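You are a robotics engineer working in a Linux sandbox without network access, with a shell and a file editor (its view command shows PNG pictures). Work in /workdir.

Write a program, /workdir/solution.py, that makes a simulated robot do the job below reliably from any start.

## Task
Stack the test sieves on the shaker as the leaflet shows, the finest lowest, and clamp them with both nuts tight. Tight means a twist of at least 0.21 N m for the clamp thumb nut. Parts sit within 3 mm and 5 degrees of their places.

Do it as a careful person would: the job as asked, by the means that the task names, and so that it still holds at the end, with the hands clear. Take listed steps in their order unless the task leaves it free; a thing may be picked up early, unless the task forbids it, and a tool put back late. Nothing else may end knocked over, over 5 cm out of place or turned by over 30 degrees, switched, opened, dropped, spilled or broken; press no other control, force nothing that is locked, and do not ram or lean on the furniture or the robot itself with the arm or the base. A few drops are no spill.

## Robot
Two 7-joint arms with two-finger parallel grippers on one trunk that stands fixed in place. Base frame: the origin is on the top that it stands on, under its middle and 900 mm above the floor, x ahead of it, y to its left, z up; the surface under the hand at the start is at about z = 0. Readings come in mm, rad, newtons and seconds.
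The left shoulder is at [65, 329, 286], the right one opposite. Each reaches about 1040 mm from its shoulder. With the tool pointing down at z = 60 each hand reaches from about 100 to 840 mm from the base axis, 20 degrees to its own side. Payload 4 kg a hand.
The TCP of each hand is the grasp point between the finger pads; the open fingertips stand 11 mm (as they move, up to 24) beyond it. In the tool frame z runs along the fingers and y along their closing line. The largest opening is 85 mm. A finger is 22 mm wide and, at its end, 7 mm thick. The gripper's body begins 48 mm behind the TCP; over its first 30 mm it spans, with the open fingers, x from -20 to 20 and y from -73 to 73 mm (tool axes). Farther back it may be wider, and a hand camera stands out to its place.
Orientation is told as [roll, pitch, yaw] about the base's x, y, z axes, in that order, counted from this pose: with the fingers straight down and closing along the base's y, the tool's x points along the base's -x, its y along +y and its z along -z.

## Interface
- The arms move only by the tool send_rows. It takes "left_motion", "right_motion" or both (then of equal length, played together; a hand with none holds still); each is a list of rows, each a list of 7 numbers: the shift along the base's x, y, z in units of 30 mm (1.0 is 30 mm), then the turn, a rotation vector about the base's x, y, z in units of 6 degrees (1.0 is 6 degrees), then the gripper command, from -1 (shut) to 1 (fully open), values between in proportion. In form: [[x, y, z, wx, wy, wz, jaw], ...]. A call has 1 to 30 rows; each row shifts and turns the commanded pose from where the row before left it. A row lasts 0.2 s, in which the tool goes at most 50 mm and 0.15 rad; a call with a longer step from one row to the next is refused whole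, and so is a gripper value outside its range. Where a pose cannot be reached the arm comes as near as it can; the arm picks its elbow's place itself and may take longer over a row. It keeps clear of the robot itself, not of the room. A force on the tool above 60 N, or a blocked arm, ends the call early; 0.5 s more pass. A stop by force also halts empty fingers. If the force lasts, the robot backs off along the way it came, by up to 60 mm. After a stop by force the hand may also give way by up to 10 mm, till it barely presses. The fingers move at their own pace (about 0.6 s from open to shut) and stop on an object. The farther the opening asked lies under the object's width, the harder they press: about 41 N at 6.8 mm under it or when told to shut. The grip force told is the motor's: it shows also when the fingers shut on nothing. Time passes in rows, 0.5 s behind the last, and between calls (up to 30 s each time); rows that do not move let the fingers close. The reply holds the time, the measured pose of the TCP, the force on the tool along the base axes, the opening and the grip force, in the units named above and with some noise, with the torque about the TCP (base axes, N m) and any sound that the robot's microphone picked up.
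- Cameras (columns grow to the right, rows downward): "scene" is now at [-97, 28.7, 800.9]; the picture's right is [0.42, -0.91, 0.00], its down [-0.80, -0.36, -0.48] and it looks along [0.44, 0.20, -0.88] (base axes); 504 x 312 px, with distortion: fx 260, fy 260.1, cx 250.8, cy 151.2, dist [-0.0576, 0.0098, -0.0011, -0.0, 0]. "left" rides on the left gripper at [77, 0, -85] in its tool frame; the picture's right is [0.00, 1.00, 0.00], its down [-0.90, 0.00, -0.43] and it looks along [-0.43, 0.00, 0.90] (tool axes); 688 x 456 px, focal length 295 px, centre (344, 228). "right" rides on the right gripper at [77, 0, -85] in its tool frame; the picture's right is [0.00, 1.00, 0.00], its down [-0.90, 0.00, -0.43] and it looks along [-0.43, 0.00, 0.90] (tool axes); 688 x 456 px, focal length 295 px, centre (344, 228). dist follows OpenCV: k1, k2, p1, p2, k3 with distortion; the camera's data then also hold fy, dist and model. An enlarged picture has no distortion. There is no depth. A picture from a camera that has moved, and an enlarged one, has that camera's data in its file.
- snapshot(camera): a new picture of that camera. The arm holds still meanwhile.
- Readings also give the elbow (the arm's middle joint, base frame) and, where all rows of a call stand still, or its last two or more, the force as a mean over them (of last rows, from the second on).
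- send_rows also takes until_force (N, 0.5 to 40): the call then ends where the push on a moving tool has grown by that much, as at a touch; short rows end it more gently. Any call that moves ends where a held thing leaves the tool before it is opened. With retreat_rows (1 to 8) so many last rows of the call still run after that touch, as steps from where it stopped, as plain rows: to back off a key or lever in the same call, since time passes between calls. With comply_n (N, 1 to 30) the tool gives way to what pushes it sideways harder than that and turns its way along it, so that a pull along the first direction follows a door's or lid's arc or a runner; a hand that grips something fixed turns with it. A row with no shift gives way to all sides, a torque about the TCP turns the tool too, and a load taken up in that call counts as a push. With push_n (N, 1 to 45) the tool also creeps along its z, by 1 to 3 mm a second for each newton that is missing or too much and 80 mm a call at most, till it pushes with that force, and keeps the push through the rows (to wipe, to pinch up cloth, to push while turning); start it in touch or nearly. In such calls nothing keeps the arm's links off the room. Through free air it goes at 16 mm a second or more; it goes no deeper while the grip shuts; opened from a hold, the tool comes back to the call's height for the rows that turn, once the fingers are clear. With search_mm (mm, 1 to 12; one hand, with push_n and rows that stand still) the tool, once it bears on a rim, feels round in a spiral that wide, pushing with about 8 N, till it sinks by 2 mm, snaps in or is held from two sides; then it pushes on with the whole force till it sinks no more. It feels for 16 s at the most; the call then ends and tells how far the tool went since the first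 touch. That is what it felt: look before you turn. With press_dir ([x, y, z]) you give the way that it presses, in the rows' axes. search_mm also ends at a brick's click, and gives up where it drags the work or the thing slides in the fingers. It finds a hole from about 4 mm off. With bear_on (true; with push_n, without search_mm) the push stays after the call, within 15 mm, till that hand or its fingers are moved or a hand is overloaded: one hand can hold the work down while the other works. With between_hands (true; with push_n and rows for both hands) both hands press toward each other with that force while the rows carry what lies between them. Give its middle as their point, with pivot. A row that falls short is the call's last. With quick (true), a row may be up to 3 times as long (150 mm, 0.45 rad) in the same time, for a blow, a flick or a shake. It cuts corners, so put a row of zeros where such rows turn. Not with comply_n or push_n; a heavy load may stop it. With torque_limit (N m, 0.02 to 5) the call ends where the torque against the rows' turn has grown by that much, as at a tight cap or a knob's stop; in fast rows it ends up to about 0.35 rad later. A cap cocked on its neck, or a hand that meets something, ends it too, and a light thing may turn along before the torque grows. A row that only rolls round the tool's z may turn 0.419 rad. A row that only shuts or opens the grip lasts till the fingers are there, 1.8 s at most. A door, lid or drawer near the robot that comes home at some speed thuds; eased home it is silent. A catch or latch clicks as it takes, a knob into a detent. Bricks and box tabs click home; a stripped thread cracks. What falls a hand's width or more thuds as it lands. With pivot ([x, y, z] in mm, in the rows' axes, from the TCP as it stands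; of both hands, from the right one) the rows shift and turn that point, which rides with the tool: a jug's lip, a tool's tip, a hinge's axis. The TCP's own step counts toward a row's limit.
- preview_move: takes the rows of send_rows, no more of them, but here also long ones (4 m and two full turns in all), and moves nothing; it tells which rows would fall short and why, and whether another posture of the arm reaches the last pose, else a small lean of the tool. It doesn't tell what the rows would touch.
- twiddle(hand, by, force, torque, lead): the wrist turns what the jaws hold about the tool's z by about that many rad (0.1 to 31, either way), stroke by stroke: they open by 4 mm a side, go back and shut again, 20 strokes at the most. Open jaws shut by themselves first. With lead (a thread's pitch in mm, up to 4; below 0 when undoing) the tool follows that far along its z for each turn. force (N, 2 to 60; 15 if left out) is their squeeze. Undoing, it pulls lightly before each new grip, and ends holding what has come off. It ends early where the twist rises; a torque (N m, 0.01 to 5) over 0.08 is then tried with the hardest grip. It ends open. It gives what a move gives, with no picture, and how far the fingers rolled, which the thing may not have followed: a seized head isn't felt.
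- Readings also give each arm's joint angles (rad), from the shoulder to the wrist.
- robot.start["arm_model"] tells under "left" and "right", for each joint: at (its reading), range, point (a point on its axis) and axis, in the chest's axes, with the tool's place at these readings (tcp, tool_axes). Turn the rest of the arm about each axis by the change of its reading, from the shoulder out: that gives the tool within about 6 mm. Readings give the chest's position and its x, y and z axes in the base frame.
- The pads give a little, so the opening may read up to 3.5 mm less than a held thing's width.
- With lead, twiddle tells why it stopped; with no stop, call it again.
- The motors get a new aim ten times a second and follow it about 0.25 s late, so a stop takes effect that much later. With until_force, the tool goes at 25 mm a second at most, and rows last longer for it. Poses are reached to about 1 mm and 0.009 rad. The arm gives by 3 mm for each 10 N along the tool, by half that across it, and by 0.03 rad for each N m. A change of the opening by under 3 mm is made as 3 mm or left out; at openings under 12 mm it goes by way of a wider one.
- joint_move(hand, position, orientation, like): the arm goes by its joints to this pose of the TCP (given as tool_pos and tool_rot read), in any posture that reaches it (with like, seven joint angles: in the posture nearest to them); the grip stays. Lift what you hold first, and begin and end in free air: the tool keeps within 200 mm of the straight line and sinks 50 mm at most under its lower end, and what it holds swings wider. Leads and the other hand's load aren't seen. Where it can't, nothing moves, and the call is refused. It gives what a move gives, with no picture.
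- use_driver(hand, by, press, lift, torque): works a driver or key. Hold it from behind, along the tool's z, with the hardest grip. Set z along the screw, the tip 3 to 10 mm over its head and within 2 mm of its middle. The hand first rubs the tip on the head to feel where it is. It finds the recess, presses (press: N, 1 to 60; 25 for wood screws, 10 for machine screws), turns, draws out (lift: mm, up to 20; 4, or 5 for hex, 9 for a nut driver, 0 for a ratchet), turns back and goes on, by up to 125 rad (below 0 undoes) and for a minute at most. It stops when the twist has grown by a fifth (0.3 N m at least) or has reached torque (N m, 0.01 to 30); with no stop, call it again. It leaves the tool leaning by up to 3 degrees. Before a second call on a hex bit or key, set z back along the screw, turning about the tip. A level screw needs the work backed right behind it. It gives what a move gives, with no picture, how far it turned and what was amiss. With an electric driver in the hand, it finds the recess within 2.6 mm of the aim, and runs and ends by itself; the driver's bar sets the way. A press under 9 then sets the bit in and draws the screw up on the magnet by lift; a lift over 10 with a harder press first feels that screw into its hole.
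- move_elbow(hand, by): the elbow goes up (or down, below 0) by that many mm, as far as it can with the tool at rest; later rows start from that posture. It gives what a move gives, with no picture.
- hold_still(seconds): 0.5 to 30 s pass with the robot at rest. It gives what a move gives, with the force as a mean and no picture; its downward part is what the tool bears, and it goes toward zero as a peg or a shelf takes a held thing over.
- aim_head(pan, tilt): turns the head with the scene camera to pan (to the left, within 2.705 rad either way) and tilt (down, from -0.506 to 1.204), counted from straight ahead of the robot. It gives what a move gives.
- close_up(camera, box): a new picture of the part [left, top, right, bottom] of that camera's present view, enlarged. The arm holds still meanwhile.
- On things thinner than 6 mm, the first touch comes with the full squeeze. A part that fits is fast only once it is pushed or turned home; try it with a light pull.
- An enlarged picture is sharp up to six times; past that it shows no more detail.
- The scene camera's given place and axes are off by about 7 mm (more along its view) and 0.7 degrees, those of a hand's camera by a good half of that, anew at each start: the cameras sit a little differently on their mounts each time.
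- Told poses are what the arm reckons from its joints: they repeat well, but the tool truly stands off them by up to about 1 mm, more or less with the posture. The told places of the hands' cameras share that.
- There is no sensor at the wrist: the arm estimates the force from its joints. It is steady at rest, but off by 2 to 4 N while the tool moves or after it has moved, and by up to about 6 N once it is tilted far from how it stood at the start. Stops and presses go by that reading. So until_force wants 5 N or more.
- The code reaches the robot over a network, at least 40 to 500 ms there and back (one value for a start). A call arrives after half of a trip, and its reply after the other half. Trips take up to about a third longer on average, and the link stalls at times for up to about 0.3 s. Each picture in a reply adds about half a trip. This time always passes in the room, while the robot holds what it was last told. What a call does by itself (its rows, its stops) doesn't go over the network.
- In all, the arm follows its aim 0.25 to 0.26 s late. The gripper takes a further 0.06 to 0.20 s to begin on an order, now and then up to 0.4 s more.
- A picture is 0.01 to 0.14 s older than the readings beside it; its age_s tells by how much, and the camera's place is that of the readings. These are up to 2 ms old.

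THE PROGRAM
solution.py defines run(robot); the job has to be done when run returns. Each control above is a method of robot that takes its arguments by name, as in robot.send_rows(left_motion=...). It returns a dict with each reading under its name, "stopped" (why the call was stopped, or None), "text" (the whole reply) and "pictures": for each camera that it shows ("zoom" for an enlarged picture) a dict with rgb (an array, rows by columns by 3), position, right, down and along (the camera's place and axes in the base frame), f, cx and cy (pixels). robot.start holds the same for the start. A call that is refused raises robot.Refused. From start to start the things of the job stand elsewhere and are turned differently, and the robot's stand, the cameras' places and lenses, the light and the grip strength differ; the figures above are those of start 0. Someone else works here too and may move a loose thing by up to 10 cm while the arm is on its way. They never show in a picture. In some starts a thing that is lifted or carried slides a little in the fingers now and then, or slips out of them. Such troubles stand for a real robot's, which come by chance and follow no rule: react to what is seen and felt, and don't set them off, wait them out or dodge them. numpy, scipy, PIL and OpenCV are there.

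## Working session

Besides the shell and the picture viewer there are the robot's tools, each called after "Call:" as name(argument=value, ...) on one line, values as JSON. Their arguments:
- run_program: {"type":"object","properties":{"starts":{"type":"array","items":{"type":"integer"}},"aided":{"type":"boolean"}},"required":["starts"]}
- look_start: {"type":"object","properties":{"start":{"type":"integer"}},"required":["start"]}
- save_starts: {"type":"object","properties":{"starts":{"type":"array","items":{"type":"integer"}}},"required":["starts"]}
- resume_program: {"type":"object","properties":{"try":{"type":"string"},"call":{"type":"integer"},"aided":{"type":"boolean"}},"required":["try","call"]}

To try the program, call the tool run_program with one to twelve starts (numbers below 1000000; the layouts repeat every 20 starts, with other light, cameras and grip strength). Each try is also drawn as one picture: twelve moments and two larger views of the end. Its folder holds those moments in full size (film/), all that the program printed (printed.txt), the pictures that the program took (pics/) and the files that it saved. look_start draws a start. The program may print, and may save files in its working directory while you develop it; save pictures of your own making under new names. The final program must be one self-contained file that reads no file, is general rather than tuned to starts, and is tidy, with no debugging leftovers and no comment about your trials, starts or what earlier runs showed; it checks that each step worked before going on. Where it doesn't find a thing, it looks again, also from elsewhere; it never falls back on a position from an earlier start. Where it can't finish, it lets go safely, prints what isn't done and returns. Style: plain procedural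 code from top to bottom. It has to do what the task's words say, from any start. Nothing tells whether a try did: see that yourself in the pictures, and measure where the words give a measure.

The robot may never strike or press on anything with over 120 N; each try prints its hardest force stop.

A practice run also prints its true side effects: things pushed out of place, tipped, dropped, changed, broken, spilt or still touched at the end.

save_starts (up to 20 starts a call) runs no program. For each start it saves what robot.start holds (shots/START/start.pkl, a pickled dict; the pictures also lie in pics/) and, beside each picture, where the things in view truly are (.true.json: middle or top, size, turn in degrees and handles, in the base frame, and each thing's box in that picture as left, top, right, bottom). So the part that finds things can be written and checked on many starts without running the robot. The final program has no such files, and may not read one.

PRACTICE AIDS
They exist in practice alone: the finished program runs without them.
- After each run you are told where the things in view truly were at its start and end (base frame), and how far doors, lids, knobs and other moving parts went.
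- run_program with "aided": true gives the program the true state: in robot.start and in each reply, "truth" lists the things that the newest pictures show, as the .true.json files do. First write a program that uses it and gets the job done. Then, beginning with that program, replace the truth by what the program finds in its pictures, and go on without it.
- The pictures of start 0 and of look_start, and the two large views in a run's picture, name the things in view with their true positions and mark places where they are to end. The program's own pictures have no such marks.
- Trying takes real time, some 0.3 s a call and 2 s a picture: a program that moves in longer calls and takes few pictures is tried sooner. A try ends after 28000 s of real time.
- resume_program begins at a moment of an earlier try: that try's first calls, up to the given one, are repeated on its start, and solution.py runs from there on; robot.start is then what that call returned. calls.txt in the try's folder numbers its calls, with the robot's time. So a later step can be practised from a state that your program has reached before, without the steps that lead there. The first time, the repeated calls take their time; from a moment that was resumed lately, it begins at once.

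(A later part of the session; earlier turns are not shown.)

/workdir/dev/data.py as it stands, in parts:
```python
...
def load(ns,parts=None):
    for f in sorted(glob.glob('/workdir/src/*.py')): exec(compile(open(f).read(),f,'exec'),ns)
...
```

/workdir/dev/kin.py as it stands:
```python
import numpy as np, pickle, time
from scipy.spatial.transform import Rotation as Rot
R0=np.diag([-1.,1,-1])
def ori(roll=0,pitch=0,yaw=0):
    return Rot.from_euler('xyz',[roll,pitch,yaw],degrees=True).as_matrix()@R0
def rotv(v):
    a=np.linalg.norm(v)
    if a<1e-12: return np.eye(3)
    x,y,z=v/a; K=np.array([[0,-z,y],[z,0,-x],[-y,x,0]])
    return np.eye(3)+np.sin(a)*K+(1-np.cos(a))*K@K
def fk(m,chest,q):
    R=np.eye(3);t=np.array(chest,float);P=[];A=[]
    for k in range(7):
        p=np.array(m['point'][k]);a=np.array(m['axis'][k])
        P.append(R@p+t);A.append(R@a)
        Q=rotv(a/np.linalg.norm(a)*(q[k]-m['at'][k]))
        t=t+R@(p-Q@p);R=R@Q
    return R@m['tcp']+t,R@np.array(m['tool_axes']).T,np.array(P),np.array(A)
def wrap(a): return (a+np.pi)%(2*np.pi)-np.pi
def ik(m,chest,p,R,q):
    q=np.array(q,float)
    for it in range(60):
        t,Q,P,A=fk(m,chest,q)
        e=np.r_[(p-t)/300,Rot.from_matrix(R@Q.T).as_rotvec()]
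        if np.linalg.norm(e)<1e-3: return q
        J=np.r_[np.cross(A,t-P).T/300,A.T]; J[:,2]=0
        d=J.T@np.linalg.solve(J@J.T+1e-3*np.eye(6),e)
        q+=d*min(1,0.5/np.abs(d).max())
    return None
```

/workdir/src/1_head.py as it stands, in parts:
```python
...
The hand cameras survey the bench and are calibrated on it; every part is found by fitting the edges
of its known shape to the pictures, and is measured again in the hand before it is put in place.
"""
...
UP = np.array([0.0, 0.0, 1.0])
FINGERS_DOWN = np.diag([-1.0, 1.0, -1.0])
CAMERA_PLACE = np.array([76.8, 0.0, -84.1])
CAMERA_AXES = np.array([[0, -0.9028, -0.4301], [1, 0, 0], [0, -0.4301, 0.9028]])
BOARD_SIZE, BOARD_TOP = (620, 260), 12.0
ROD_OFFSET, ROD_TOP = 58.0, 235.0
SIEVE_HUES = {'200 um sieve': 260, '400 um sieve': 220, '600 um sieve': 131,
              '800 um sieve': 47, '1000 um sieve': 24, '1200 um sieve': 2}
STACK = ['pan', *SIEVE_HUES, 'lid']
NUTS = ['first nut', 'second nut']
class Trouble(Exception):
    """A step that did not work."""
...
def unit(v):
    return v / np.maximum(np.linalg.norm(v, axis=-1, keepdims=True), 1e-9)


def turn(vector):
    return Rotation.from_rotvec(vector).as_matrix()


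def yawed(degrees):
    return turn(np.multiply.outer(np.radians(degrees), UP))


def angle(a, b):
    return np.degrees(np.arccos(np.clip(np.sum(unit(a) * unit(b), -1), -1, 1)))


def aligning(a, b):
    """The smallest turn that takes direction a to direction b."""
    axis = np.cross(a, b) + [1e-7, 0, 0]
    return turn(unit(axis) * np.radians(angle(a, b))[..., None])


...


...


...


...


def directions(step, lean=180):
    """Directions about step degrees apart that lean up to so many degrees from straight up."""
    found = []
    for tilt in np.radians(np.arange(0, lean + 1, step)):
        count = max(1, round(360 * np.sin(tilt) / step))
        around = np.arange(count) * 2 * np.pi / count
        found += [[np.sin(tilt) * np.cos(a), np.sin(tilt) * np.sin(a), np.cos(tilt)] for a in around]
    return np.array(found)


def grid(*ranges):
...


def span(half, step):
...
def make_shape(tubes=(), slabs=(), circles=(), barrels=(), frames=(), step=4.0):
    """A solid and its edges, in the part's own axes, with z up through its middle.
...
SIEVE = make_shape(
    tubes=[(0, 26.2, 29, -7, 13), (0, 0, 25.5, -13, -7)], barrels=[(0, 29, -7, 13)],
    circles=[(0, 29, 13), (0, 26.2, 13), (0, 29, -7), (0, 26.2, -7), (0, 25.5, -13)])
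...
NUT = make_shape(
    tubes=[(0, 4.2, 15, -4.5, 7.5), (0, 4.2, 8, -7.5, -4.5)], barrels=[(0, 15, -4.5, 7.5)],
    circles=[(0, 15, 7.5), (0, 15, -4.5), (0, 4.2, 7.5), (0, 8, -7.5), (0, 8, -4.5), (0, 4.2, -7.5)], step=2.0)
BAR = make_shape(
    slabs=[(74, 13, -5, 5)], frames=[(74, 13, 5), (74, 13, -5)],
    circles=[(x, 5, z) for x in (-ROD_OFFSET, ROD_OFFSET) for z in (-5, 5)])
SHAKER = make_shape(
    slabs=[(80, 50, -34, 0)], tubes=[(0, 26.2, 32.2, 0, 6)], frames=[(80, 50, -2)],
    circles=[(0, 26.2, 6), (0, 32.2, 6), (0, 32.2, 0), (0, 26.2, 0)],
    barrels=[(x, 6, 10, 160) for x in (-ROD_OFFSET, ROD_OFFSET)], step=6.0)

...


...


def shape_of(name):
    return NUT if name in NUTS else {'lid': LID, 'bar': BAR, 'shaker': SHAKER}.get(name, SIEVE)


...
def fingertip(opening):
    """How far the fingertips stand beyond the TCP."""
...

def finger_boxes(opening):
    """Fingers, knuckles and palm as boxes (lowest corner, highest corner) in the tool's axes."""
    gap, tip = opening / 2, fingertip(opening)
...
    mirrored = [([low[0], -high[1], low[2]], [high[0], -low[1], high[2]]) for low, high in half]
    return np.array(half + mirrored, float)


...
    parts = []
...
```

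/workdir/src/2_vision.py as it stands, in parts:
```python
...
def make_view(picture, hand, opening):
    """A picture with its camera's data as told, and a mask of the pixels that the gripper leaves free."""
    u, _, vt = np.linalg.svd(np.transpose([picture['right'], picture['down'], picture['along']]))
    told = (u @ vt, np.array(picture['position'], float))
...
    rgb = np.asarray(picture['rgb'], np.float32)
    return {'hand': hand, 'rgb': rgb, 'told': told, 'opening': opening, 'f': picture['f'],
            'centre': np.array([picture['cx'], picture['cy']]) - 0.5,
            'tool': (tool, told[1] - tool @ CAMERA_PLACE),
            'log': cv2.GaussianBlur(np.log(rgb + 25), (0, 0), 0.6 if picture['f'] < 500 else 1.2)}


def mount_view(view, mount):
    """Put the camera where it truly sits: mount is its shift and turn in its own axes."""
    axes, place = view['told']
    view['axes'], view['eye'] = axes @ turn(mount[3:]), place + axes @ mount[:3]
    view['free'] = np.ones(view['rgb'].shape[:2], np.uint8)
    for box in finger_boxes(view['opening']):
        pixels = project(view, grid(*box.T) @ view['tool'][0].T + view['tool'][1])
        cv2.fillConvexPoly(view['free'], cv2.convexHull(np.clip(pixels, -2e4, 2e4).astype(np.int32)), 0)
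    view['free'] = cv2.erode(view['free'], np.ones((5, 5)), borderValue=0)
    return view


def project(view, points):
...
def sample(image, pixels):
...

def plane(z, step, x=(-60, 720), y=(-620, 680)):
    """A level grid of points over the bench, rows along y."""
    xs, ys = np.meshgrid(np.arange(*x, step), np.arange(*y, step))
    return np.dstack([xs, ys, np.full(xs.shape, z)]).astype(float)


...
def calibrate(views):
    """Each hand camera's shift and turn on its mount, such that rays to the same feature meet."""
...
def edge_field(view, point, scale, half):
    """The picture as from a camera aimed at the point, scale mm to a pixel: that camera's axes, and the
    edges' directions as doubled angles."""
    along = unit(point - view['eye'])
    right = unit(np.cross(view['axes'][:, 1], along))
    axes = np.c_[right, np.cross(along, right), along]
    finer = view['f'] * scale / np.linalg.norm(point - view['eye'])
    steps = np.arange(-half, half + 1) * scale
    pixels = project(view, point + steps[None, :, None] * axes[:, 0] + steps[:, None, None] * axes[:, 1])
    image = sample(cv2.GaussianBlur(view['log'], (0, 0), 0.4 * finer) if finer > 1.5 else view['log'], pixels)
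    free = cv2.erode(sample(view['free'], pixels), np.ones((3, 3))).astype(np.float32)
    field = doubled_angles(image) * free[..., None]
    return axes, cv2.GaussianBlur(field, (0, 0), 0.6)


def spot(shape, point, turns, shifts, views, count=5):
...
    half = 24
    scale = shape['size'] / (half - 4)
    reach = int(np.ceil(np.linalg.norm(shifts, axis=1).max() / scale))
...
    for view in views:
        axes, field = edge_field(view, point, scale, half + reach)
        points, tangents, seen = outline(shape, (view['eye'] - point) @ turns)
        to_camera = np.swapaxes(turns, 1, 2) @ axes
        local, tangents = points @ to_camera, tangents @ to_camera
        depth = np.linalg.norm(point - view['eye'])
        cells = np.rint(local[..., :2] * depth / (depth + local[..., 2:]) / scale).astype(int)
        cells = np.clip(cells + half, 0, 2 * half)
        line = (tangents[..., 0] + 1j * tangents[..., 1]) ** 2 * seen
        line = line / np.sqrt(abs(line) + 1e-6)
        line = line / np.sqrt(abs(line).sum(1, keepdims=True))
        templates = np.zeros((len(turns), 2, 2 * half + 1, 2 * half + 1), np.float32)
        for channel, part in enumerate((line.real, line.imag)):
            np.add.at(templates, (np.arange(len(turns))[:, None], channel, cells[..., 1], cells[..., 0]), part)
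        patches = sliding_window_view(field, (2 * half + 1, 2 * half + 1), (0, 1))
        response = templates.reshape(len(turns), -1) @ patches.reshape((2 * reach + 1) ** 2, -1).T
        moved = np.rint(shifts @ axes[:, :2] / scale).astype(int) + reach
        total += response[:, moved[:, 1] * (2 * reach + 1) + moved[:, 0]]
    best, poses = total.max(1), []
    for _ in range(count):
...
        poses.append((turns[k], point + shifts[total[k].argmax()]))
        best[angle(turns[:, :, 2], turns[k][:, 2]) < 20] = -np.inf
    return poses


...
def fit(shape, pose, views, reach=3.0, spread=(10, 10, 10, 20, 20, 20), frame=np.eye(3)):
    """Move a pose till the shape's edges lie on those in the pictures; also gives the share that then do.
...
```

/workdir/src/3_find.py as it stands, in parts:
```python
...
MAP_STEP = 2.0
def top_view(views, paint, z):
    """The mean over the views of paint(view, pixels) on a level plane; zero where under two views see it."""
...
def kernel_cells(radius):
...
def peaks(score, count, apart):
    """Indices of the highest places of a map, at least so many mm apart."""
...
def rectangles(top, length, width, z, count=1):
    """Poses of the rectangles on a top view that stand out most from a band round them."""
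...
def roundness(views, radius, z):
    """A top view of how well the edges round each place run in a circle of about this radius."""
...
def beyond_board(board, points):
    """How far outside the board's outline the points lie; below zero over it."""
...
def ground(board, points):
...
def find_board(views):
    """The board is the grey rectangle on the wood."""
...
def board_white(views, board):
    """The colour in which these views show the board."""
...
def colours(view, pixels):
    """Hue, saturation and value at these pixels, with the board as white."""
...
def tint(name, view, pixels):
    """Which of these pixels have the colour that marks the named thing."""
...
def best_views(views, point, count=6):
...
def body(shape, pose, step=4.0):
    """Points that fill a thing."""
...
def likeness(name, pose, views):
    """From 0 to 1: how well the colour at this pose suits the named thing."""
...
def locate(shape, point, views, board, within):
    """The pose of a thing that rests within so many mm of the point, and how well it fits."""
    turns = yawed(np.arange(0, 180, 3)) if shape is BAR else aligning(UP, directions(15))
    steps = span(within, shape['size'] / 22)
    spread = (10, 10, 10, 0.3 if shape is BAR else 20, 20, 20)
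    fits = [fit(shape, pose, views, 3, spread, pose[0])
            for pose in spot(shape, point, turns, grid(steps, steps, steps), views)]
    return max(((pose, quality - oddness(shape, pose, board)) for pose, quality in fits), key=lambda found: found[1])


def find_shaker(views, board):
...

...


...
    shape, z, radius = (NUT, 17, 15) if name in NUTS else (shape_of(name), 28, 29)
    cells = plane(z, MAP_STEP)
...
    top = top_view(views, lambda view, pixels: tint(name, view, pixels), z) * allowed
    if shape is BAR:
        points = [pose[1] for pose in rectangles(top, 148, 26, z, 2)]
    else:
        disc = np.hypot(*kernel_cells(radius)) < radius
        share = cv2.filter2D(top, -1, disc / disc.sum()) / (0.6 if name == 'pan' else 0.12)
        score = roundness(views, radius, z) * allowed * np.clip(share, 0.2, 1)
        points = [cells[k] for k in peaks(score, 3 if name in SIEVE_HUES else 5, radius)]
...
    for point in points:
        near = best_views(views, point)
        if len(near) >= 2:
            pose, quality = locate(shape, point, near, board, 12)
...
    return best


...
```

```bash
cd /workdir; python3 - <<'E'
s=open('src/1_head.py').read()
s=s.replace('''def directions(''','''def compose(a, b):
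    return a[0] @ b[0], a[0] @ b[1] + a[1]


def inverse(pose):
    return pose[0].T, -pose[1] @ pose[0]


def shifted(pose, by):
    return pose[0], pose[1] + by


def tool_axes(roll, pitch, yaw):
    return Rotation.from_euler('xyz', [roll, pitch, yaw], degrees=True).as_matrix() @ FINGERS_DOWN


def directions(''')
s=s.replace('''

def shape_of(name):''','''

def rod_tips(*offsets):
    return make_shape(tubes=[(x, 0, 4, -24, -1) for x in offsets], barrels=[(x, 4, -14, -1) for x in offsets],
                      circles=[(x, radius, z) for x in offsets for radius, z in ((3, 0), (4, -1))], step=0.8)


ONE_TIP, BOTH_TIPS = rod_tips(0), rod_tips(-ROD_OFFSET, ROD_OFFSET)


def shape_of(name):''')
a=s.index('def finger_boxes')
s=s[:a]+'''def finger_boxes(opening):
    """Fingers, knuckles and palm as boxes (lowest corner, highest corner) in the tool's axes."""
    gap, tip = opening / 2, fingertip(opening)
    half = [([-11, gap, -30], [11, gap + 7.5, tip]),
            ([-11, gap, -30], [11, gap + 14, tip - 7]),
            ([-19, gap, -50], [19, min(gap + 31, 73), tip - 42]),
            ([-20, 0, -75], [20, max(gap + 25, 62), -34])]
    mirrored = [([low[0], -high[1], low[2]], [high[0], -low[1], high[2]]) for low, high in half]
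    return np.array(half + mirrored, float)


def gripper_points(opening):
    """Points on the skin of the gripper, its camera and the wrist, in the tool's axes."""
    boxes = [*finger_boxes(opening), ([37, -12, -116], [96, 12, -84]), ([-54, -16, -121], [-37, 16, -85]),
             ([44, -45, -169], [76, 45, -137])]
    parts = []
    for low, high in boxes:
        points = grid(*[np.linspace(a, b, int((b - a) / 9) + 2) for a, b in zip(low, high)])
        parts.append(points[((points == low) | (points == high)).any(1)])
    ring = yawed(np.arange(0, 360, 12))[:, :, 0]
    for radius, heights in ((37, np.arange(-150, -60, 14)), (45, np.arange(-330, -150, 25))):
        parts += [ring * radius + UP * z for z in heights]
    return np.vstack(parts)


'''
open('src/1_head.py','w').write(s)
s=open('src/2_vision.py').read()
s=s.replace("        box[0, 2] = max(box[0, 2], -75)\n","").replace("corners(box)","grid(*box.T)")
s=s.replace("    tool_axes = told[0] @ CAMERA_AXES.T\n","    tool = told[0] @ CAMERA_AXES.T\n").replace("(tool_axes, told[1] - tool_axes @ CAMERA_PLACE)","(tool, told[1] - tool @ CAMERA_PLACE)")
s=s.replace("x=(20, 720)","x=(-60, 720)")
s=s.replace('''    """The poses, among the given turns and shifts from the point, whose edges match the pictures best."""''','''    """The first turn, and those unlike it that match the pictures' edges best, each with its best shift."""''')
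s=s.replace("""        k = best.argmax()
""","""        k = best.argmax() if poses else 0
""").replace("turns[k][:, 2]) < 25]","turns[k][:, 2]) < 20]").replace("views, count=4):","views, count=5):")
s=s.replace("""    total, weight = np.zeros((len(turns), len(shifts))), 1e-6
""","""    total = np.zeros((len(turns), len(shifts))) - 1e-3 * np.linalg.norm(shifts, axis=1)
""").replace("        weight += free.mean()\n","").replace("total.max(1) / weight, []","total.max(1), []").replace("axes, field, free = edge_field","axes, field = edge_field")
s=s.replace("(0, 0), 0.6), free\n","(0, 0), 0.6)\n").replace("that camera's axes, the edges'\n    directions as doubled angles, and which pixels are free.","that camera's axes, and the\n    edges' directions as doubled angles.")
open('src/2_vision.py','w').write(s)
s=open('src/3_find.py').read()
s=s.replace("""    turns = yawed(np.arange(0, 180, 3)) if shape is BAR else aligning(UP, directions(15))
""","""    turns = yawed(np.arange(0, 180, 3)) if shape is BAR else aligning(UP, directions(15))
""")
a=s.index("def find_thing")
s=s[:a]+'''def footprints(things, margin):
    """A top view that is 0 under these things and within the margin of them, else 1."""
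    cells = plane(0, MAP_STEP)
    free = np.ones(cells.shape[:2], np.float32)
    for name, pose in things.items():
        filled = (body(shape_of(name), pose)[:, :2] - cells[0, 0, :2]) / MAP_STEP
        cv2.fillConvexPoly(free, cv2.convexHull(np.rint(filled).astype(np.int32)), 0)
    return cv2.erode(free, (np.hypot(*kernel_cells(margin)) <= margin).astype(np.uint8))


def find_thing(name, views, board, known, wrong):
    """Search the bench for a loose thing, leaving out the known things and the places found wrong before."""
    shape, z, radius = (NUT, 17, 15) if name in NUTS else (shape_of(name), 28, 29)
    cells = plane(z, MAP_STEP)
    allowed = footprints(known, 2) * np.clip(1.3 - beyond_board(board, cells) / 250, 0, 1)
    top = top_view(views, lambda view, pixels: tint(name, view, pixels), z) * allowed
    if shape is BAR:
        points = [pose[1] for pose in rectangles(top, 148, 26, z, 2)]
    else:
        disc = np.hypot(*kernel_cells(radius)) < radius
        share = cv2.filter2D(top, -1, disc / disc.sum()) / (0.6 if name == 'pan' else 0.12)
        score = roundness(views, radius, z) * allowed * np.clip(share, 0.2, 1)
        points = [cells[k] for k in peaks(score, 3 if name in SIEVE_HUES else 5, radius)]
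    best, best_merit = None, 0.2
    for point in points:
        near = best_views(views, point)
        if len(near) >= 2:
            pose, quality = locate(shape, point, near, board, 12)
            merit = (quality * (0.4 + 0.6 * likeness(name, pose, near))
                     - np.clip(beyond_board(board, pose[1]) - 75, 0, 200) / 1000
                     - sum(0.12 for place in wrong if np.linalg.norm(place - pose[1]) < 12))
            if merit > best_merit:
                best, best_merit = pose, merit
    return best


def clutter(views, board, known):
    """Heights of whatever else stands on the bench: the space through which no view sees bare ground."""
    cells = plane(0, 3 * MAP_STEP)
    heights, standing = np.zeros(cells.shape[:2], np.float32), np.ones(cells.shape[:2], bool)
    for z in range(10, 260, 16):
        points = cells + z * UP
        for view in views:
            pixels = project(view, points)
            hue, saturation, value = colours(view, pixels)
            hits = points + (points - view['eye']) * (z - BOARD_TOP) / (view['eye'][2] - z)
            bare = np.where(beyond_board(board, hits) < 0, saturation < 0.2,
                            (abs(hue - 33) < 9) & (saturation > 0.2) & (saturation < 0.62))
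            standing &= ~(bare & (value > 0.55) & (sample(view['free'], pixels) > 0))
        heights[standing] = z
    heights = cv2.resize(heights, plane(0, MAP_STEP).shape[1::-1], interpolation=cv2.INTER_NEAREST)
    heights *= footprints(known, 12) * (beyond_board(board, plane(0, MAP_STEP)) > 8)
    heights = cv2.morphologyEx(heights, cv2.MORPH_OPEN, np.ones((7, 7)))
    # Clear glass shows the ground through it, so allow for more than is seen.
    return np.minimum(cv2.dilate(heights, (np.hypot(*kernel_cells(12)) <= 12).astype(np.uint8)) * 1.8, 270)


'''
open('src/3_find.py','w').write(s)
E
cat > src/4_arm.py <<'E'
# ---------------------------------------------------------------- arms and hands

HANDS = {'right': 1, 'left': -1}
UPPER_ARM, FOREARM, WRIST_TO_TCP = 420.8, 314.3, 309.5
SAFE_HEIGHT = 330.0


def posture(w, hand, R, t):
    """Elbow-up joint angles for tool poses, and how much room (about in radians) they leave before a limit."""
    mirror = np.array([1, HANDS[hand], 1])
    R = R * mirror * mirror[:, None]
    shoulder = w['shoulder'][hand] * mirror
    wrist = t * mirror - WRIST_TO_TCP * R[..., 2] - shoulder
    x, y, z = np.moveaxis(wrist, -1, 0)
    reach = np.linalg.norm(wrist, axis=-1)
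    heading = np.arctan2(y, x)
    elbow = np.arccos(np.clip((reach ** 2 - UPPER_ARM ** 2 - FOREARM ** 2) / (2 * UPPER_ARM * FOREARM), -1, 1))
    lean = np.arctan2(np.hypot(x, y), z) - np.arctan2(FOREARM * np.sin(elbow), UPPER_ARM + FOREARM * np.cos(elbow))
    forearm = turn(np.multiply.outer(heading, UP)) @ turn(np.multiply.outer(lean + elbow, [0, 1, 0]))
    rest = np.swapaxes(forearm, -1, -2) @ R
    twist, bend = np.arctan2(rest[..., 1, 2], rest[..., 0, 2]), np.arccos(np.clip(rest[..., 2, 2], -1, 1))
    roll = np.arctan2(-rest[..., 2, 1], rest[..., 2, 0])
    rooms = [2.2 - abs(heading), elbow - 0.35, 2.44 - elbow, 2.3 - abs(twist), bend - 0.25, 1.97 - bend, 2.9 - abs(roll)]
    for column, needed in ((-shoulder[:2], 85), (shoulder[:2] * [0, -2], 115)):
        along = np.clip(wrist[..., :2] @ column / (x * x + y * y + 1), 0, 1)
        rooms.append((np.linalg.norm(along[..., None] * wrist[..., :2] - column, axis=-1) - needed) / 100)
    return np.stack([heading, lean, 0 * x, elbow, twist, bend, roll], -1), np.min(rooms, 0)


def tool_pose(w, hand):
    reply = w['reply']
    return tool_axes(*np.degrees(reply[f'{hand}_tool_rot'])), np.array(reply[f'{hand}_tool_pos'], float)


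def opening_of(w, hand):
    return w['reply'][f'{hand}_opening']


def check_hold(w):
    """Notice when the held thing has left the fingers."""
    held = w['held']
    if held and opening_of(w, held['hand']) < held['width'] - 12:
        w['held'] = None
        w['stale'] = True
        raise Trouble(f"the {held['name']} slipped out of the fingers")


def glide(w, hand, pose, step=40.0, touch=None):
    """Go straight to a pose. With touch (N), stop at a touch and tell whether there was one."""
    (R, t), jaw = w['aim'][hand], float(np.clip(w['jaw'][hand] / 42.5 - 1, -1, 1))
    shift, swivel = pose[1] - t, np.degrees(Rotation.from_matrix(pose[0] @ R.T).as_rotvec())
    count = int(max(1, np.ceil(np.linalg.norm(shift) / step), np.ceil(np.linalg.norm(swivel) / 7)))
    row = [*(shift / count / 30).tolist(), *(swivel / count / 6).tolist(), jaw]
    for done in range(0, count, 30):
        options = {'until_force': touch} if touch else {}
        w['reply'] = w['robot'].send_rows(**{f'{hand}_motion': [row] * min(30, count - done)}, **options)
        w['aim'][hand] = tool_pose(w, hand)
        check_hold(w)
        if w['reply']['stopped'] and touch:
            return True
        if w['reply']['stopped']:
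            raise Trouble(f"the {hand} arm was {w['reply']['stopped']}")
    R, t = w['aim'][hand]
    if np.linalg.norm(t - pose[1]) > 5 or angle(R.T, pose[0].T).max() > 3:
        raise Trouble(f'the {hand} arm fell short of its aim')
    w['aim'][hand] = pose
    return False


def set_jaw(w, hand, opening):
    w['jaw'][hand] = opening
    glide(w, hand, w['aim'][hand])


def swing(w, hand, pose):
    """A long move by the joints, high over the bench."""
    orientation = Rotation.from_matrix(pose[0] @ FINGERS_DOWN).as_euler('xyz')
    try:
        w['reply'] = w['robot'].joint_move(hand=hand, position=pose[1].tolist(), orientation=orientation.tolist(),
                                           like=posture(w, hand, *pose)[0].tolist())
    except w['robot'].Refused as refusal:
        raise Trouble(f'the {hand} arm cannot go there: {refusal}') from refusal
    stopped = w['reply']['stopped']
    w['reply'] = w['robot'].hold_still(seconds=0.5)
    w['aim'][hand], w['parked'][hand] = tool_pose(w, hand), False
    check_hold(w)
    if stopped:
        raise Trouble(f'the {hand} arm was {stopped}')


def back_out(w, hand):
    """Go up again along the way that the hand came down."""
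    while w['way_back'][hand]:
        glide(w, hand, w['way_back'][hand][-1])
        w['way_back'][hand].pop()


def park(w, hand):
    back_out(w, hand)
    if not w['parked'][hand]:
        swing(w, hand, (tool_axes(0, 0, -90 * HANDS[hand]), np.array([220.0, -570 * HANDS[hand], 470])))
        w['parked'][hand] = True


def go(w, hand, way):
    """With the other hand out of the way, swing to the first pose of a way and glide down through the rest."""
    park(w, 'left' if hand == 'right' else 'right')
    back_out(w, hand)
    swing(w, hand, way[0])
    for behind, ahead in zip(way, way[1:]):
        w['way_back'][hand].append(behind)
        glide(w, hand, ahead)


def look(w, hand, point=None, radius=None):
    """A view from a hand's camera; with a point, enlarged to about the radius round it."""
    if point is None:
        picture = w['robot'].snapshot(camera=hand)['pictures'][hand]
    else:
        lens, (R, t) = w['lens'][hand], tool_pose(w, hand)
        size = np.array(np.shape(lens['rgb'])[1::-1])
        local = ((point - t) @ R - CAMERA_PLACE) @ CAMERA_AXES
        half = size / size[1] * np.clip(lens['f'] * radius * np.linalg.norm(local) / local[2] ** 2, 38, size[1] / 2)
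        middle = np.clip([lens['cx'], lens['cy']] + lens['f'] * local[:2] / local[2], half, size - half)
        box = np.rint([*(middle - half), *(middle + half)]).astype(int).tolist()
        picture = w['robot'].close_up(camera=hand, box=box)['pictures']['zoom']
    view = mount_view(make_view(picture, hand, opening_of(w, hand)), w['mount'].get(hand, np.zeros(6)))
    view['white'] = w['white'].get(hand)
    w['aim'][hand] = view['tool']
    return view


E
cat > src/5_plan.py <<'E'
# ---------------------------------------------------------------- planning

LEVEL_STEP = 4.0
STANDOFF = 110.0
LEAST_ROOM = 3
HOVER_HEIGHT = 295.0


def grips_of(name):
    """Ways to hold a thing: width, height of the middle of the grip on it, how far the fingertips go past that,
    how far they may stay back for the ground's sake, and the most that the tool may lean from the thing's axis."""
    if name in NUTS:
        return [(30, 1.5, 4.5, 4.5, 180)]
    return {'lid': [(23, 5, 4.5, 3, 10), (58, -4, 3, 4, 180)], 'bar': [(26, 0, 3, 3, 30)]}.get(name, [(58, 3, 6, 8, 180)])


def rods(w):
    R, t = w['shaker']
    return [np.r_[(t + side * ROD_OFFSET * R[:, 0])[:2], ROD_TOP] for side in (-1, 1)]


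def room_map(w, without):
    """For each level and cell over the bench, the distance to the nearest obstacle but the named thing."""
    cells, heights = plane(0, MAP_STEP), w['clutter'].copy()
    things = {name: pose for name, pose in w['things'].items() if name != without}
    solids = [body(shape_of(name), pose) for name, pose in {**things, 'shaker': w['shaker']}.items()]
    for points in solids + [w['rests']]:
        x, y = np.rint((points[:, :2] - cells[0, 0, :2]) / MAP_STEP).astype(int).T
        np.maximum.at(heights, (y.clip(0, heights.shape[0] - 1), x.clip(0, heights.shape[1] - 1)), points[:, 2])
    columns = [(rod, 6.5, ROD_TOP) for rod in rods(w)] + [(w['shoulder'][hand], 55, 400) for hand in HANDS]
    columns += [(np.zeros(3), 50, 400), (w['shaker'][1], 24, 40 + 20 * min(len(w['placed']), len(STACK)))]
    for place, radius, top in columns:
        heights = np.where(np.linalg.norm(cells[..., :2] - place[:2], axis=2) < radius, np.maximum(heights, top), heights)
    levels, below = [], 0
    for z in np.arange(0, 400, LEVEL_STEP):
        beside = cv2.distanceTransform((heights <= z).astype(np.uint8), cv2.DIST_L2, 5) * MAP_STEP
        below = np.minimum(np.minimum(beside, 60), below + LEVEL_STEP if levels else 60)
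        levels.append(below.astype(np.uint8))
    return np.array(levels)


def room(rooms, points, R, t):
    """For each tool pose, the least distance from these points of the hand to an obstacle."""
    cells = (points @ np.swapaxes(R, -1, -2) + t[..., None, :] - plane(0, 500)[0, 0]) / [MAP_STEP, MAP_STEP, LEVEL_STEP]
    x, y, z = np.moveaxis(np.clip(cells + [0.5, 0.5, 0], 0, np.array(rooms.shape[::-1]) - 1).astype(int), -1, 0)
    return rooms[z, y, x].min(-1)


def height_over_ground(w, points, R, t):
    world = points @ np.swapaxes(R, -1, -2) + t[..., None, :]
    return (world[..., 2] - BOARD_TOP * (beyond_board(w['board'], world) < 2)).min(-1)


def passable(w, hand, way, rooms, points):
    """Whether a hand can glide through these poses, all turned alike, within its limits and touching nothing."""
    R = way[0][0]
    line = np.vstack([np.linspace(a[1], b[1], int(np.linalg.norm(a[1] - b[1]) / 12) + 2) for a, b in zip(way, way[1:])])
    angles, slack = posture(w, hand, R, line)
    return slack.min() > 0 and abs(np.diff(angles, axis=0)).max() < 0.5 and room(rooms, points, R, line).min() >= LEAST_ROOM


def way_down(w, hand, way, rooms, points):
    """These poses with one at the safe height put before them, or None if there is no such way."""
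    R, t = way[0]
    outward = unit((t - w['shoulder'][hand]) * [1, 1, 0])
    for shift in (0, -40, 40, -80, 80, -130, 130, -190):
        whole = [(R, t + shift * outward + UP * max(SAFE_HEIGHT - t[2], 0)), *way]
        if passable(w, hand, whole, rooms, points):
            return whole
    return None


def reaches(w, hand, point):
    return posture(w, hand, yawed(np.arange(0, 360, 30)) @ FINGERS_DOWN, np.r_[point[:2], HOVER_HEIGHT])[1].max() > 0.1


def plan_grasp(w, name, pose, now=None):
    """The best way to take a thing: along its axis if that can be, and with room to spare. Of two about as good,
    the one like the plan that is being followed now."""
    shape, rooms, options = shape_of(name), room_map(w, name), []
    around = [0, 180] if shape is BAR else np.arange(0, 360, 12)
    spin, lean = grid(around, np.arange(-170, 181, 10)).T
    R_all = pose[0] @ yawed(spin) @ turn(np.outer(np.radians(lean), [0, 1, 0])) @ FINGERS_DOWN
    slant = angle(R_all[:, :, 2], -UP)
    for rank, (width, middle, depth, most_rise, most_lean) in enumerate(grips_of(name)):
        opening = width + 14
        points = gripper_points(opening)
        both = np.vstack([points, gripper_points(width)])
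        t_all = pose[1] + middle * pose[0][:, 2] + (depth - fingertip(width)) * R_all[:, :, 2]
        for hand in HANDS:
            slack = np.minimum(posture(w, hand, R_all, t_all)[1],
                               posture(w, hand, R_all, t_all - STANDOFF * R_all[:, :, 2])[1])
            keep = (slack > 0) & (slant < 58) & (abs(lean) <= most_lean)
            R, t = R_all[keep], t_all[keep]
            rise = np.maximum(1.5 - height_over_ground(w, both, R, t), 0)
            t = t + np.outer(rise, UP)
            free = np.min([room(rooms, points, R, t - back * R[:, :, 2]) for back in (0, 30, 70)], 0)
            cost = ((abs(lean[keep]) > 10) + abs(lean[keep]) / 50 + slant[keep] / 120 + rise / 10 + rank
                    + 6 / (free + 2.0) + 0.03 / (slack[keep] + 0.05) + 2 * (not reaches(w, hand, seat_of(w, name, hand)[1])))
            for failed_hand, axes in w['failed'].get(name, []):
                cost += (failed_hand == hand) * (angle(np.swapaxes(R, 1, 2), axes.T).max(1) < 25)
            if now:
                cost -= 0.3 * (now['hand'] == hand) * (angle(np.swapaxes(R, 1, 2), now['grasp'][0].T).max(1) < 15)
            options += [(cost[k], hand, R[k], t[k], width, opening, points)
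                        for k in np.flatnonzero((rise <= most_rise) & (free >= LEAST_ROOM))]
    for _, hand, R, t, width, opening, points in sorted(options, key=lambda option: option[0])[:150]:
        way = way_down(w, hand, [(R, t - STANDOFF * R[:, 2]), (R, t)], rooms, points)
        if way:
            return {'hand': hand, 'way': way[:-1], 'grasp': (R, t), 'width': width, 'opening': opening}
    raise Trouble(f'there is no room to take the {name}')


def seat_of(w, name, hand):
    """The pose in which a thing belongs; for a nut, on the tip of the free rod that is nearer to this arm."""
    R, t = w['shaker']
    if name in NUTS:
        free = [rod for rod in rods(w) if all(np.linalg.norm(rod - used) > 30 for used in w['used_rods'])]
        return R, min(free, key=lambda rod: np.linalg.norm(rod - w['shoulder'][hand]))
    return R, np.r_[t[:2], 216 if name == 'bar' else 198 if name == 'lid' else 59 + 20 * STACK.index(name)]


def tool_for(held, seat, R):
    """The tool pose, turned as nearly like R as may be, that brings the held thing into its seat."""
    axes = R @ held['pose'][0]
    if held['name'] == 'bar':
        flip = np.sign(np.sum(axes * seat[0], 0))
        R = seat[0] * [flip[0], flip[0] * flip[2], flip[2]] @ held['pose'][0].T
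    else:
        R = aligning(axes[:, 2], UP) @ R
    return R, seat[1] - R @ held['pose'][1]


def plan_placing(w, seat):
    """A way to a pose from which the camera sights the seat, with the hand so turned that it then passes between
    the rods; None if the thing is held too askew for that."""
    held = w['held']
    hand, name = held['hand'], held['name']
    if angle(held['pose'][0][:, 2], -UP) > (14 if name in NUTS else 22):
        return None
    rooms, points = room_map(w, name), gripper_points(held['width'] + 8)
    support = seat[1][2] + (-14 if name in NUTS or name == 'bar' else -7)
    options = []
    for yaw in np.arange(0, 360, 3):
        R, t = tool_for(held, seat, yawed(yaw) @ FINGERS_DOWN)
        sight = (R, seat[1] - R @ [*((42, 55) if name == 'bar' else (77, 0)), HOVER_HEIGHT - seat[1][2]])
        slack = posture(w, hand, R, np.array([t, sight[1]]))[1].min()
        if slack > 0 and (points @ R[2]).min() + t[2] > support + 0.5:
            options.append((10 / (room(rooms, points, R, t) + 1.0) + 0.05 / (slack + 0.05), R, t, sight))
    for _, R, t, sight in sorted(options, key=lambda option: option[0]):
        way = way_down(w, hand, [sight, (R, np.r_[t[:2], HOVER_HEIGHT]), (R, t)], rooms, points)
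        if way:
            return way[:2]
    return None


def plan_setting_down(w):
    """A way to a free place on the board, and the tool pose that puts the held thing down there most upright."""
    held = w['held']
    hand, shape = held['hand'], shape_of(held['name'])
    rooms, points = room_map(w, held['name']), gripper_points(held['width'] + 14)
    thing = shape['points'] @ held['pose'][0].T + held['pose'][1]
    points = np.vstack([points, thing])
    places = grid(span(260, 20), span(80, 20), [0]) @ w['board'][0].T + w['board'][1]
    ring = np.vstack([yawed(np.arange(0, 360, 20))[:, :, 0] * radius for radius in (0, 20, 40)]) + 2 * UP
    free = room(rooms, ring, np.eye(3), places)
    places = places[np.argsort(-np.minimum(free, 45.0) + abs(places[:, 1]) / 20)[:40:4]]
    R_all = np.array([tool_axes(roll, pitch, yaw) for roll in (0, -45, 45) if shape is BAR or not roll
                      for pitch in range(-55, 56, 5) for yaw in range(0, 360, 30)])
    tilt = angle(R_all @ held['pose'][0][:, 2], UP)
    options = []
    for rank, place in enumerate(places):
        t_all = place - R_all @ held['pose'][1]
        t_all[:, 2] -= height_over_ground(w, points, R_all, t_all)
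        slack = posture(w, hand, R_all, t_all)[1]
        cost = tilt / 20 + angle(R_all[:, :, 2], -UP) / 60 + 0.03 / (abs(slack) + 0.05) + rank / 20
        options += [(cost[k], R_all[k], t_all[k]) for k in np.flatnonzero(slack > 0)]
    for _, R, t in sorted(options, key=lambda option: option[0])[:300]:
        way = way_down(w, hand, [(R, t + 20 * UP - 70 * R[:, 2]), (R, t + 20 * UP), (R, t)], rooms, points)
        if way:
            return way[:-1], way[-1]
    raise Trouble(f"there is no free place to set the {held['name']} down")


E
cat > src/6_job.py <<'E'
# ---------------------------------------------------------------- the steps of the job

SURVEY = [((415, -200, 330), (0, 20, 0)), ((350, -60, 330), (25, 15, -20)), ((310, -380, 330), (0, 20, -90)),
          ((230, -150, 340), (0, 20, -180)), ((280, -60, 340), (25, 10, -180)), ((330, -170, 340), (0, 20, -270)),
          ((330, -140, 340), (0, -10, -270))]
GOOD_FIT = 0.3
TIGHTENING_TORQUE = 0.33
THREAD_PITCH = 1.25
TIGHT_NUT_HEIGHT = 228.5


def survey(w):
    """Look over the bench with both hands, each time from somewhat other places, and find what is still loose."""
    views = []
    offset = yawed(140 * w['surveys']) @ [25.0 * bool(w['surveys']), 0, 0] + [0, 30, 0]
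    w['surveys'] += 1
    for hand in sorted(HANDS, key=w['parked'].get):
        back_out(w, hand)
        set_jaw(w, hand, 85)
        side = HANDS[hand]
        for (x, y, z), (roll, pitch, yaw) in SURVEY:
            try:
                go(w, hand, [(tool_axes(side * roll, pitch, side * yaw), offset + [x, side * y, z])])
                views.append(look(w, hand))
            except Trouble as trouble:
                print('One view is left out:', trouble)
    if not w['white']:
        w['mount'] = calibrate(views)
        views = [mount_view(view, w['mount'][view['hand']]) for view in views]
        w['board'] = find_board(views)
        w['white'] = {hand: board_white([view for view in views if view['hand'] == hand], w['board']) for hand in HANDS}
    for view in views:
        view['white'] = w['white'][view['hand']]
    shaker, quality = find_shaker(views, w['board'])
    if quality < 0.2:
        raise Trouble('the shaker is not to be seen')
    w['shaker'], w['things'] = (yawed(np.degrees(np.arctan2(shaker[0][1, 0], shaker[0][0, 0]))), shaker[1]), {}
    for name in [*SIEVE_HUES, 'bar', 'lid', 'pan', *NUTS]:
        if name not in w['placed']:
            pose = find_thing(name, views, w['board'], {'shaker': w['shaker'], **w['things']}, w['wrong'].get(name, []))
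            if pose is not None:
                w['things'][name] = pose
    if 'bar' in w['things'] and not len(w['rests']):
        R, t = w['things']['bar']
        w['rests'] = grid([-43, -40, -37, 37, 40, 43], span(18, 3), [-5]) @ R.T + t
    w['clutter'] = clutter(views, w['board'], w['things'])
    w['stale'] = False


def inspect(w, hand, name, within):
    """Measure a loose thing closely where it is thought to lie."""
    shape, point = shape_of(name), w['things'][name][1]
    view = look(w, hand, point, shape['size'] + within + 4)
    (R, t), quality = locate(shape, point, [view], w['board'], within)
    if quality < GOOD_FIT or likeness(name, (R, t), [view]) < 0.3:
        w['wrong'].setdefault(name, []).append(point)
        w['stale'] = True
        raise Trouble(f'the {name} is not where it was seen')
    if angle(R[:, 2], UP) < 4:
        R = aligning(R[:, 2], UP) @ R
    points = shape['points'] @ R.T + t
    gap = (points[:, 2] - ground(w['board'], points)).min()
    if abs(gap) < 4:
        t = t + (t - view['eye']) * gap / (view['eye'][2] - t[2])
    w['things'][name] = R, t
    return R, t


def pick(w, name):
    """Take a thing: look at it from close by, come down on it by feel, look once more, and close the fingers."""
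    shape = shape_of(name)
    plan = plan_grasp(w, name, w['things'][name])
    for _ in range(3):
        hand, before = plan['hand'], plan['grasp']
        w['trying'] = hand, before[0]
        go(w, hand, plan['way'])
        set_jaw(w, hand, plan['opening'])
        pose = inspect(w, hand, name, 22 if name in w['unsure'] else 13)
        w['unsure'].discard(name)
        plan = plan_grasp(w, name, pose, plan)
        if plan['hand'] == hand and angle(plan['grasp'][0].T, before[0].T).max() < 16:
            break
    else:
        raise Trouble(f'the {name} looks different from each side')
    R, t = plan['grasp']
    w['jaw'][hand], w['way_back'][hand] = plan['opening'], list(plan['way'])
    glide(w, hand, plan['way'][-1])
    glide(w, hand, (R, t - 45 * R[:, 2]))
    for _ in range(3):
        if not glide(w, hand, (R, t), 5, touch=7) or np.linalg.norm(w['aim'][hand][1] - t) < 2.5:
            break
        if pressing(w, hand):
            w['stale'] = True
            raise Trouble(f'the fingers touched something on the way to the {name}')
    view = look(w, hand, pose[1], shape['size'] + 12)
    now, quality = fit(shape, pose, [view], 3, (3, 3, 3, 4, 4, 4))
    if quality < GOOD_FIT * 0.7 or likeness(name, now, [view]) < 0.3:
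        w['stale'] = True
        raise Trouble(f'the {name} has been moved')
    set_jaw(w, hand, 0)
    if abs(opening_of(w, hand) - plan['width']) > 4:
        set_jaw(w, hand, plan['opening'])
        w['stale'] = True
        raise Trouble(f'the fingers did not close on the {name}')
    R_held, t_held = compose(inverse(view['tool']), now)
    w['held'] = {'name': name, 'hand': hand, 'width': plan['width'], 'pose': (R_held, t_held * [1, 0, 1])}
    del w['things'][name]
    glide(w, hand, (R, t + 15 * UP), 15)
    back_out(w, hand)


def pressing(w, hand):
    """After a stop at a touch: whether something is really in the way, so that going on stops again at once."""
    R, t = w['aim'][hand]
    return glide(w, hand, (R, t + 2 * R[:, 2]), 1, touch=5)


def measure_held(w):
    """See how the thing sits in the fingers now; it may have slid or turned between the pads."""
    held = w['held']
    shape, hand = shape_of(held['name']), held['hand']
    view = look(w, hand, compose(tool_pose(w, hand), held['pose'])[1], shape['size'] + 12)
    axes, (R, t) = view['tool'][0], compose(view['tool'], held['pose'])
    turns = turn(np.outer(np.radians(sorted(span(45, 3), key=abs)), axes[:, 1])) @ R
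    ray = unit(t - view['eye'])
    shifts = np.outer(span(12, 0.7), np.cross(ray, axes[:, 1]))
    starts = [(R, t)] + [pose for depth in (-5, 0, 5, 10) for pose in spot(shape, t + depth * ray, turns, shifts, [view], 2)]
    pose, quality = max((fit(shape, start, [view], 2.5, (6, 1, 6, 2, 10, 2), axes) for start in starts),
                        key=lambda found: found[1])
    if quality < GOOD_FIT:
        raise Trouble(f"the {held['name']} cannot be made out in the fingers")
    held['pose'] = compose(inverse(view['tool']), pose)


def measure_seat(w, hand, name, seat):
    """Sight what the thing is to sit on, and give the seat's pose as this hand sees it."""
    R, t = seat
    if name in NUTS or name == 'bar':
        shape, base = ONE_TIP if name in NUTS else BOTH_TIPS, np.r_[t[:2], ROD_TOP]
        views = [look(w, hand, tip, 16) for tip in ([base] if name in NUTS else rods(w))]
    else:
        shape, base = (SHAKER, np.r_[t[:2], 46]) if name == 'pan' else (SIEVE, t - UP * (19 if name == 'lid' else 20))
        views = [look(w, hand, base, 45)]
    starts = [(R, base + shift) for shift in grid([0, -2.5, 2.5], [0, -2.5, 2.5], [0])]
    spread = (4, 4, 0.7, 0.05, 0.05, 2 if name == 'bar' else 0.05)
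    (R, found), quality = max((fit(shape, start, views, 2, spread) for start in starts), key=lambda found: found[1])
    if quality < GOOD_FIT * 0.7:
        w['stale'] = True
        raise Trouble(f'the seat for the {name} is not where it was seen')
    return R, t + (found - base) * [1, 1, name in NUTS or name == 'bar']


def let_go(w, opening):
    hand, w['held'] = w['held']['hand'], None
    set_jaw(w, hand, opening)


def set_down(w):
    """Put the held thing on a free place of the board, as upright as the hand can, to take it afresh."""
    held = w['held']
    hand, name = held['hand'], held['name']
    way, (R, t) = plan_setting_down(w)
    go(w, hand, way)
    w['way_back'][hand].append(way[-1])
    for _ in range(3):
        if not glide(w, hand, (R, t - UP), 2, touch=5) or w['aim'][hand][1][2] < t[2] + 4:
            break
    w['things'][name] = compose(w['aim'][hand], held['pose'])
    if angle(w['things'][name][0][:, 2], UP) < 50:
        R, t = w['things'][name]
        w['things'][name] = aligning(R[:, 2], UP) @ R, np.r_[t[:2], BOARD_TOP - shape_of(name)['points'][:, 2].min()]
    w['unsure'].add(name)
    let_go(w, held['width'] + 14)
    back_out(w, hand)


def lower_into(w, seat):
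    """Lower the held thing into its seat by feel; tells by how much it stays above."""
    held = w['held']
    hand = held['hand']
    R, t = tool_for(held, seat, w['aim'][hand][0])
    clear = 42 if held['name'] == 'bar' else 25
    glide(w, hand, (R, t + clear * UP), 30)
    measure_held(w)
    R, t = tool_for(held, seat, w['aim'][hand][0])
    glide(w, hand, (R, t + (clear - 14) * UP), 5)
    for _ in range(3):
        touched = glide(w, hand, (R, t - 4 * UP), 1, touch=6)
        above = w['aim'][hand][1][2] - t[2]
        if not touched or above < 2.5:
            break
    return above


def place(w, name):
    """Put the held thing in its seat and let go; gives the seat, or None if the thing has to be taken afresh."""
    held = w['held']
    hand = held['hand']
    measure_held(w)
    seat = seat_of(w, name, hand)
    way = plan_placing(w, seat)
    if way is None:
        return None
    go(w, hand, way)
    for _ in range(3):
        seat = measure_seat(w, hand, name, seat)
        measure_held(w)
        R, t = tool_for(held, seat, way[-1][0])
        hover = (R, np.r_[t[:2], HOVER_HEIGHT])
        w['way_back'][hand][1:] = [way[-1]]
        glide(w, hand, hover)
        w['way_back'][hand].append(hover)
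        if lower_into(w, seat) < 3.5:
            let_go(w, held['width'] + 8)
            return seat
        glide(w, hand, hover)
        w['way_back'][hand].pop()
        glide(w, hand, way[-1])
    return None


def check_seated(w, hand, name, seat, height):
    """Back off and see that a thing sits where it belongs."""
    R, t = w['aim'][hand]
    glide(w, hand, (R, t + 45 * UP), 15)
    shape = shape_of(name)
    view = look(w, hand, seat[1], shape['size'] + 10)
    starts = [(seat[0], np.r_[seat[1][:2], height + up]) for up in (0, 3, 6)]
    (R, t), quality = max((fit(shape, start, [view], 2.5, (1.5, 1.5, 4, 5, 5, 1)) for start in starts),
                          key=lambda found: found[1])
    back_out(w, hand)
    if quality < GOOD_FIT * 0.7:
        w['stale'] = True
        raise Trouble(f'the {name} is not to be seen in its place')
    if np.linalg.norm(t - np.r_[seat[1][:2], height]) > 2.5 or angle(R[:, 2], UP) > 4:
        w['things'][name] = R, t
        raise Trouble(f'the {name} does not sit right')


def screw_down(w, hand, seat):
    """Turn the nut that sits on the rod's tip down till it is tight."""
    R = w['aim'][hand][0]
    w['jaw'][hand] = 44
    glide(w, hand, (aligning(R[:, 2], -UP) @ R, seat[1] + UP * (fingertip(30) - 3)), 3)
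    for _ in range(7):
        w['reply'] = w['robot'].twiddle(hand=hand, by=30, lead=THREAD_PITCH, torque=TIGHTENING_TORQUE)
        w['aim'][hand] = tool_pose(w, hand)
        if 'torque' in (w['reply']['stopped'] or ''):
            w['way_back'][hand] = [(w['aim'][hand][0], np.r_[seat[1][:2], HOVER_HEIGHT + 10])]
            return
    raise Trouble('the nut does not get tight')


def install(w, name):
    """Bring one thing from wherever it lies to its place; tells whether it is there now."""
    if w['stale'] or name not in w['things']:
        survey(w)
    if name not in w['things']:
        raise Trouble(f'the {name} is not to be seen')
    pick(w, name)
    hand = w['held']['hand']
    seat = place(w, name)
    if seat is None:
        set_down(w)
        return False
    if name in NUTS:
        screw_down(w, hand, seat)
    check_seated(w, hand, name, seat, TIGHT_NUT_HEIGHT if name in NUTS else seat[1][2])
    if name in NUTS:
        w['used_rods'].append(seat[1])
    w['placed'].append(name)
    return True


def recover(w, name):
    """After a trouble: put down what is held, and get the hands up."""
    if w['trying']:
        w['failed'].setdefault(name, []).append(w['trying'])
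    for _ in range(2):
        try:
            if w['held']:
                set_down(w)
            for hand in HANDS:
                back_out(w, hand)
            return
        except Trouble as trouble:
            print('While backing off:', trouble)


def run(robot):
    start = robot.start
    chest = np.array(start['chest position'], float)
    w = {'robot': robot, 'reply': start, 'lens': start['pictures'],
         'shoulder': {hand: chest + np.array(start['arm_model'][hand]['point'][0]) * [1, 1, 0] for hand in HANDS},
         'jaw': dict.fromkeys(HANDS, 85), 'parked': dict.fromkeys(HANDS, False), 'way_back': {hand: [] for hand in HANDS},
         'mount': {}, 'white': {}, 'surveys': 0, 'stale': True, 'things': {}, 'rests': np.zeros((0, 3)),
         'held': None, 'placed': [], 'used_rods': [], 'wrong': {}, 'failed': {}, 'unsure': set(), 'trying': None}
    w['aim'] = {hand: tool_pose(w, hand) for hand in HANDS}
    steps = [*STACK, 'bar', *NUTS]
    for name in steps:
        for _ in range(8):
            w['trying'] = None
            try:
                if install(w, name):
                    break
            except Trouble as trouble:
                print('Trouble:', trouble)
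                recover(w, name)
        else:
            break
    for hand in HANDS:
        park(w, hand)
    missing = [name for name in steps if name not in w['placed']]
    print('Not done: ' + ', '.join(missing) if missing else 'The sieves are stacked and both nuts are tight.')
E
cat > dev/t4.py <<'E'
import sys; sys.path.insert(0,'dev')
from data import *
K={}; exec(open('dev/kin.py').read(),K); exec(open('dev/base2.py').read(),K)
load(globals())
st=pickle.load(open('shots/0/start.pkl','rb'))
class Rb: start=st
K['init'](Rb)
w={'shoulder':{h:np.array(st['chest position'])+np.array(st['arm_model'][h]['point'][0])*[1,1,0] for h in HANDS}}
for h,s in HANDS.items():
  for (x,y,z),(r,p,yw) in SURVEY[:5]:
    R=tool_axes(s*r,p,s*yw);t=np.array([x,s*y+30,z]); print(h,posture(w,h,R,t),K['posture'](h,t,R))
E
python3 dev/t4.py
```

```text
right (array([ 0.33,  0.43,  0.  ,  1.29,  0.11,  1.75, -2.81]), np.float64(0.09423946289471319)) [ 0.33  0.43  0.    1.29 -0.11  1.75  2.81]
right (array([ 0.45,  0.12,  0.  ,  1.78,  0.53,  1.14, -2.49]), np.float64(0.41442807192590836)) [ 0.45  0.12  0.    1.78 -0.53  1.14  2.49]
right (array([-0.47, -0.05,  0.  ,  1.9 ,  0.31,  1.46, -2.1 ]), np.float64(0.5055569572730725)) [-0.47 -0.05  0.    1.9  -0.31  1.47  2.1 ]
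right (array([ 1.27, -0.21,  0.  ,  1.99, -0.35,  1.27,  1.36]), np.float64(0.44627126923017735)) [ 1.27 -0.21  0.    1.99  0.35  1.27 -1.36]
right (array([ 1.19,  0.38,  0.  ,  1.39, -0.31,  1.73,  1.24]), np.float64(0.2424694803624874)) [ 1.19  0.38  0.    1.39  0.31  1.73 -1.23]
left (array([ 0.21,  0.39,  0.  ,  1.35,  0.07,  1.74, -2.93]), np.float64(-0.027691432576781416)) [ 0.21  0.39  0.    1.35 -0.07  1.74  2.93]
left (array([ 0.29,  0.07,  0.  ,  1.84,  0.54,  1.21, -2.63]), np.float64(0.26523118266108936)) [ 0.28  0.07  0.    1.84 -0.54  1.22  2.64]
left (array([-0.64,  0.02,  0.  ,  1.83,  0.28,  1.51, -2.26]), np.float64(0.4587919147859354)) [-0.64  0.02  0.    1.83 -0.28  1.51  2.26]
left (array([ 1.17, -0.36,  0.  ,  2.08, -0.33,  1.29,  1.24]), np.float64(0.35502146351155917)) [ 1.16 -0.36  0.    2.08  0.33  1.29 -1.23]
left (array([ 1.14,  0.25,  0.  ,  1.57, -0.33,  1.66,  1.2 ]), np.float64(0.31046562365568087)) [ 1.13  0.25  0.    1.57  0.33  1.66 -1.2 ]
```

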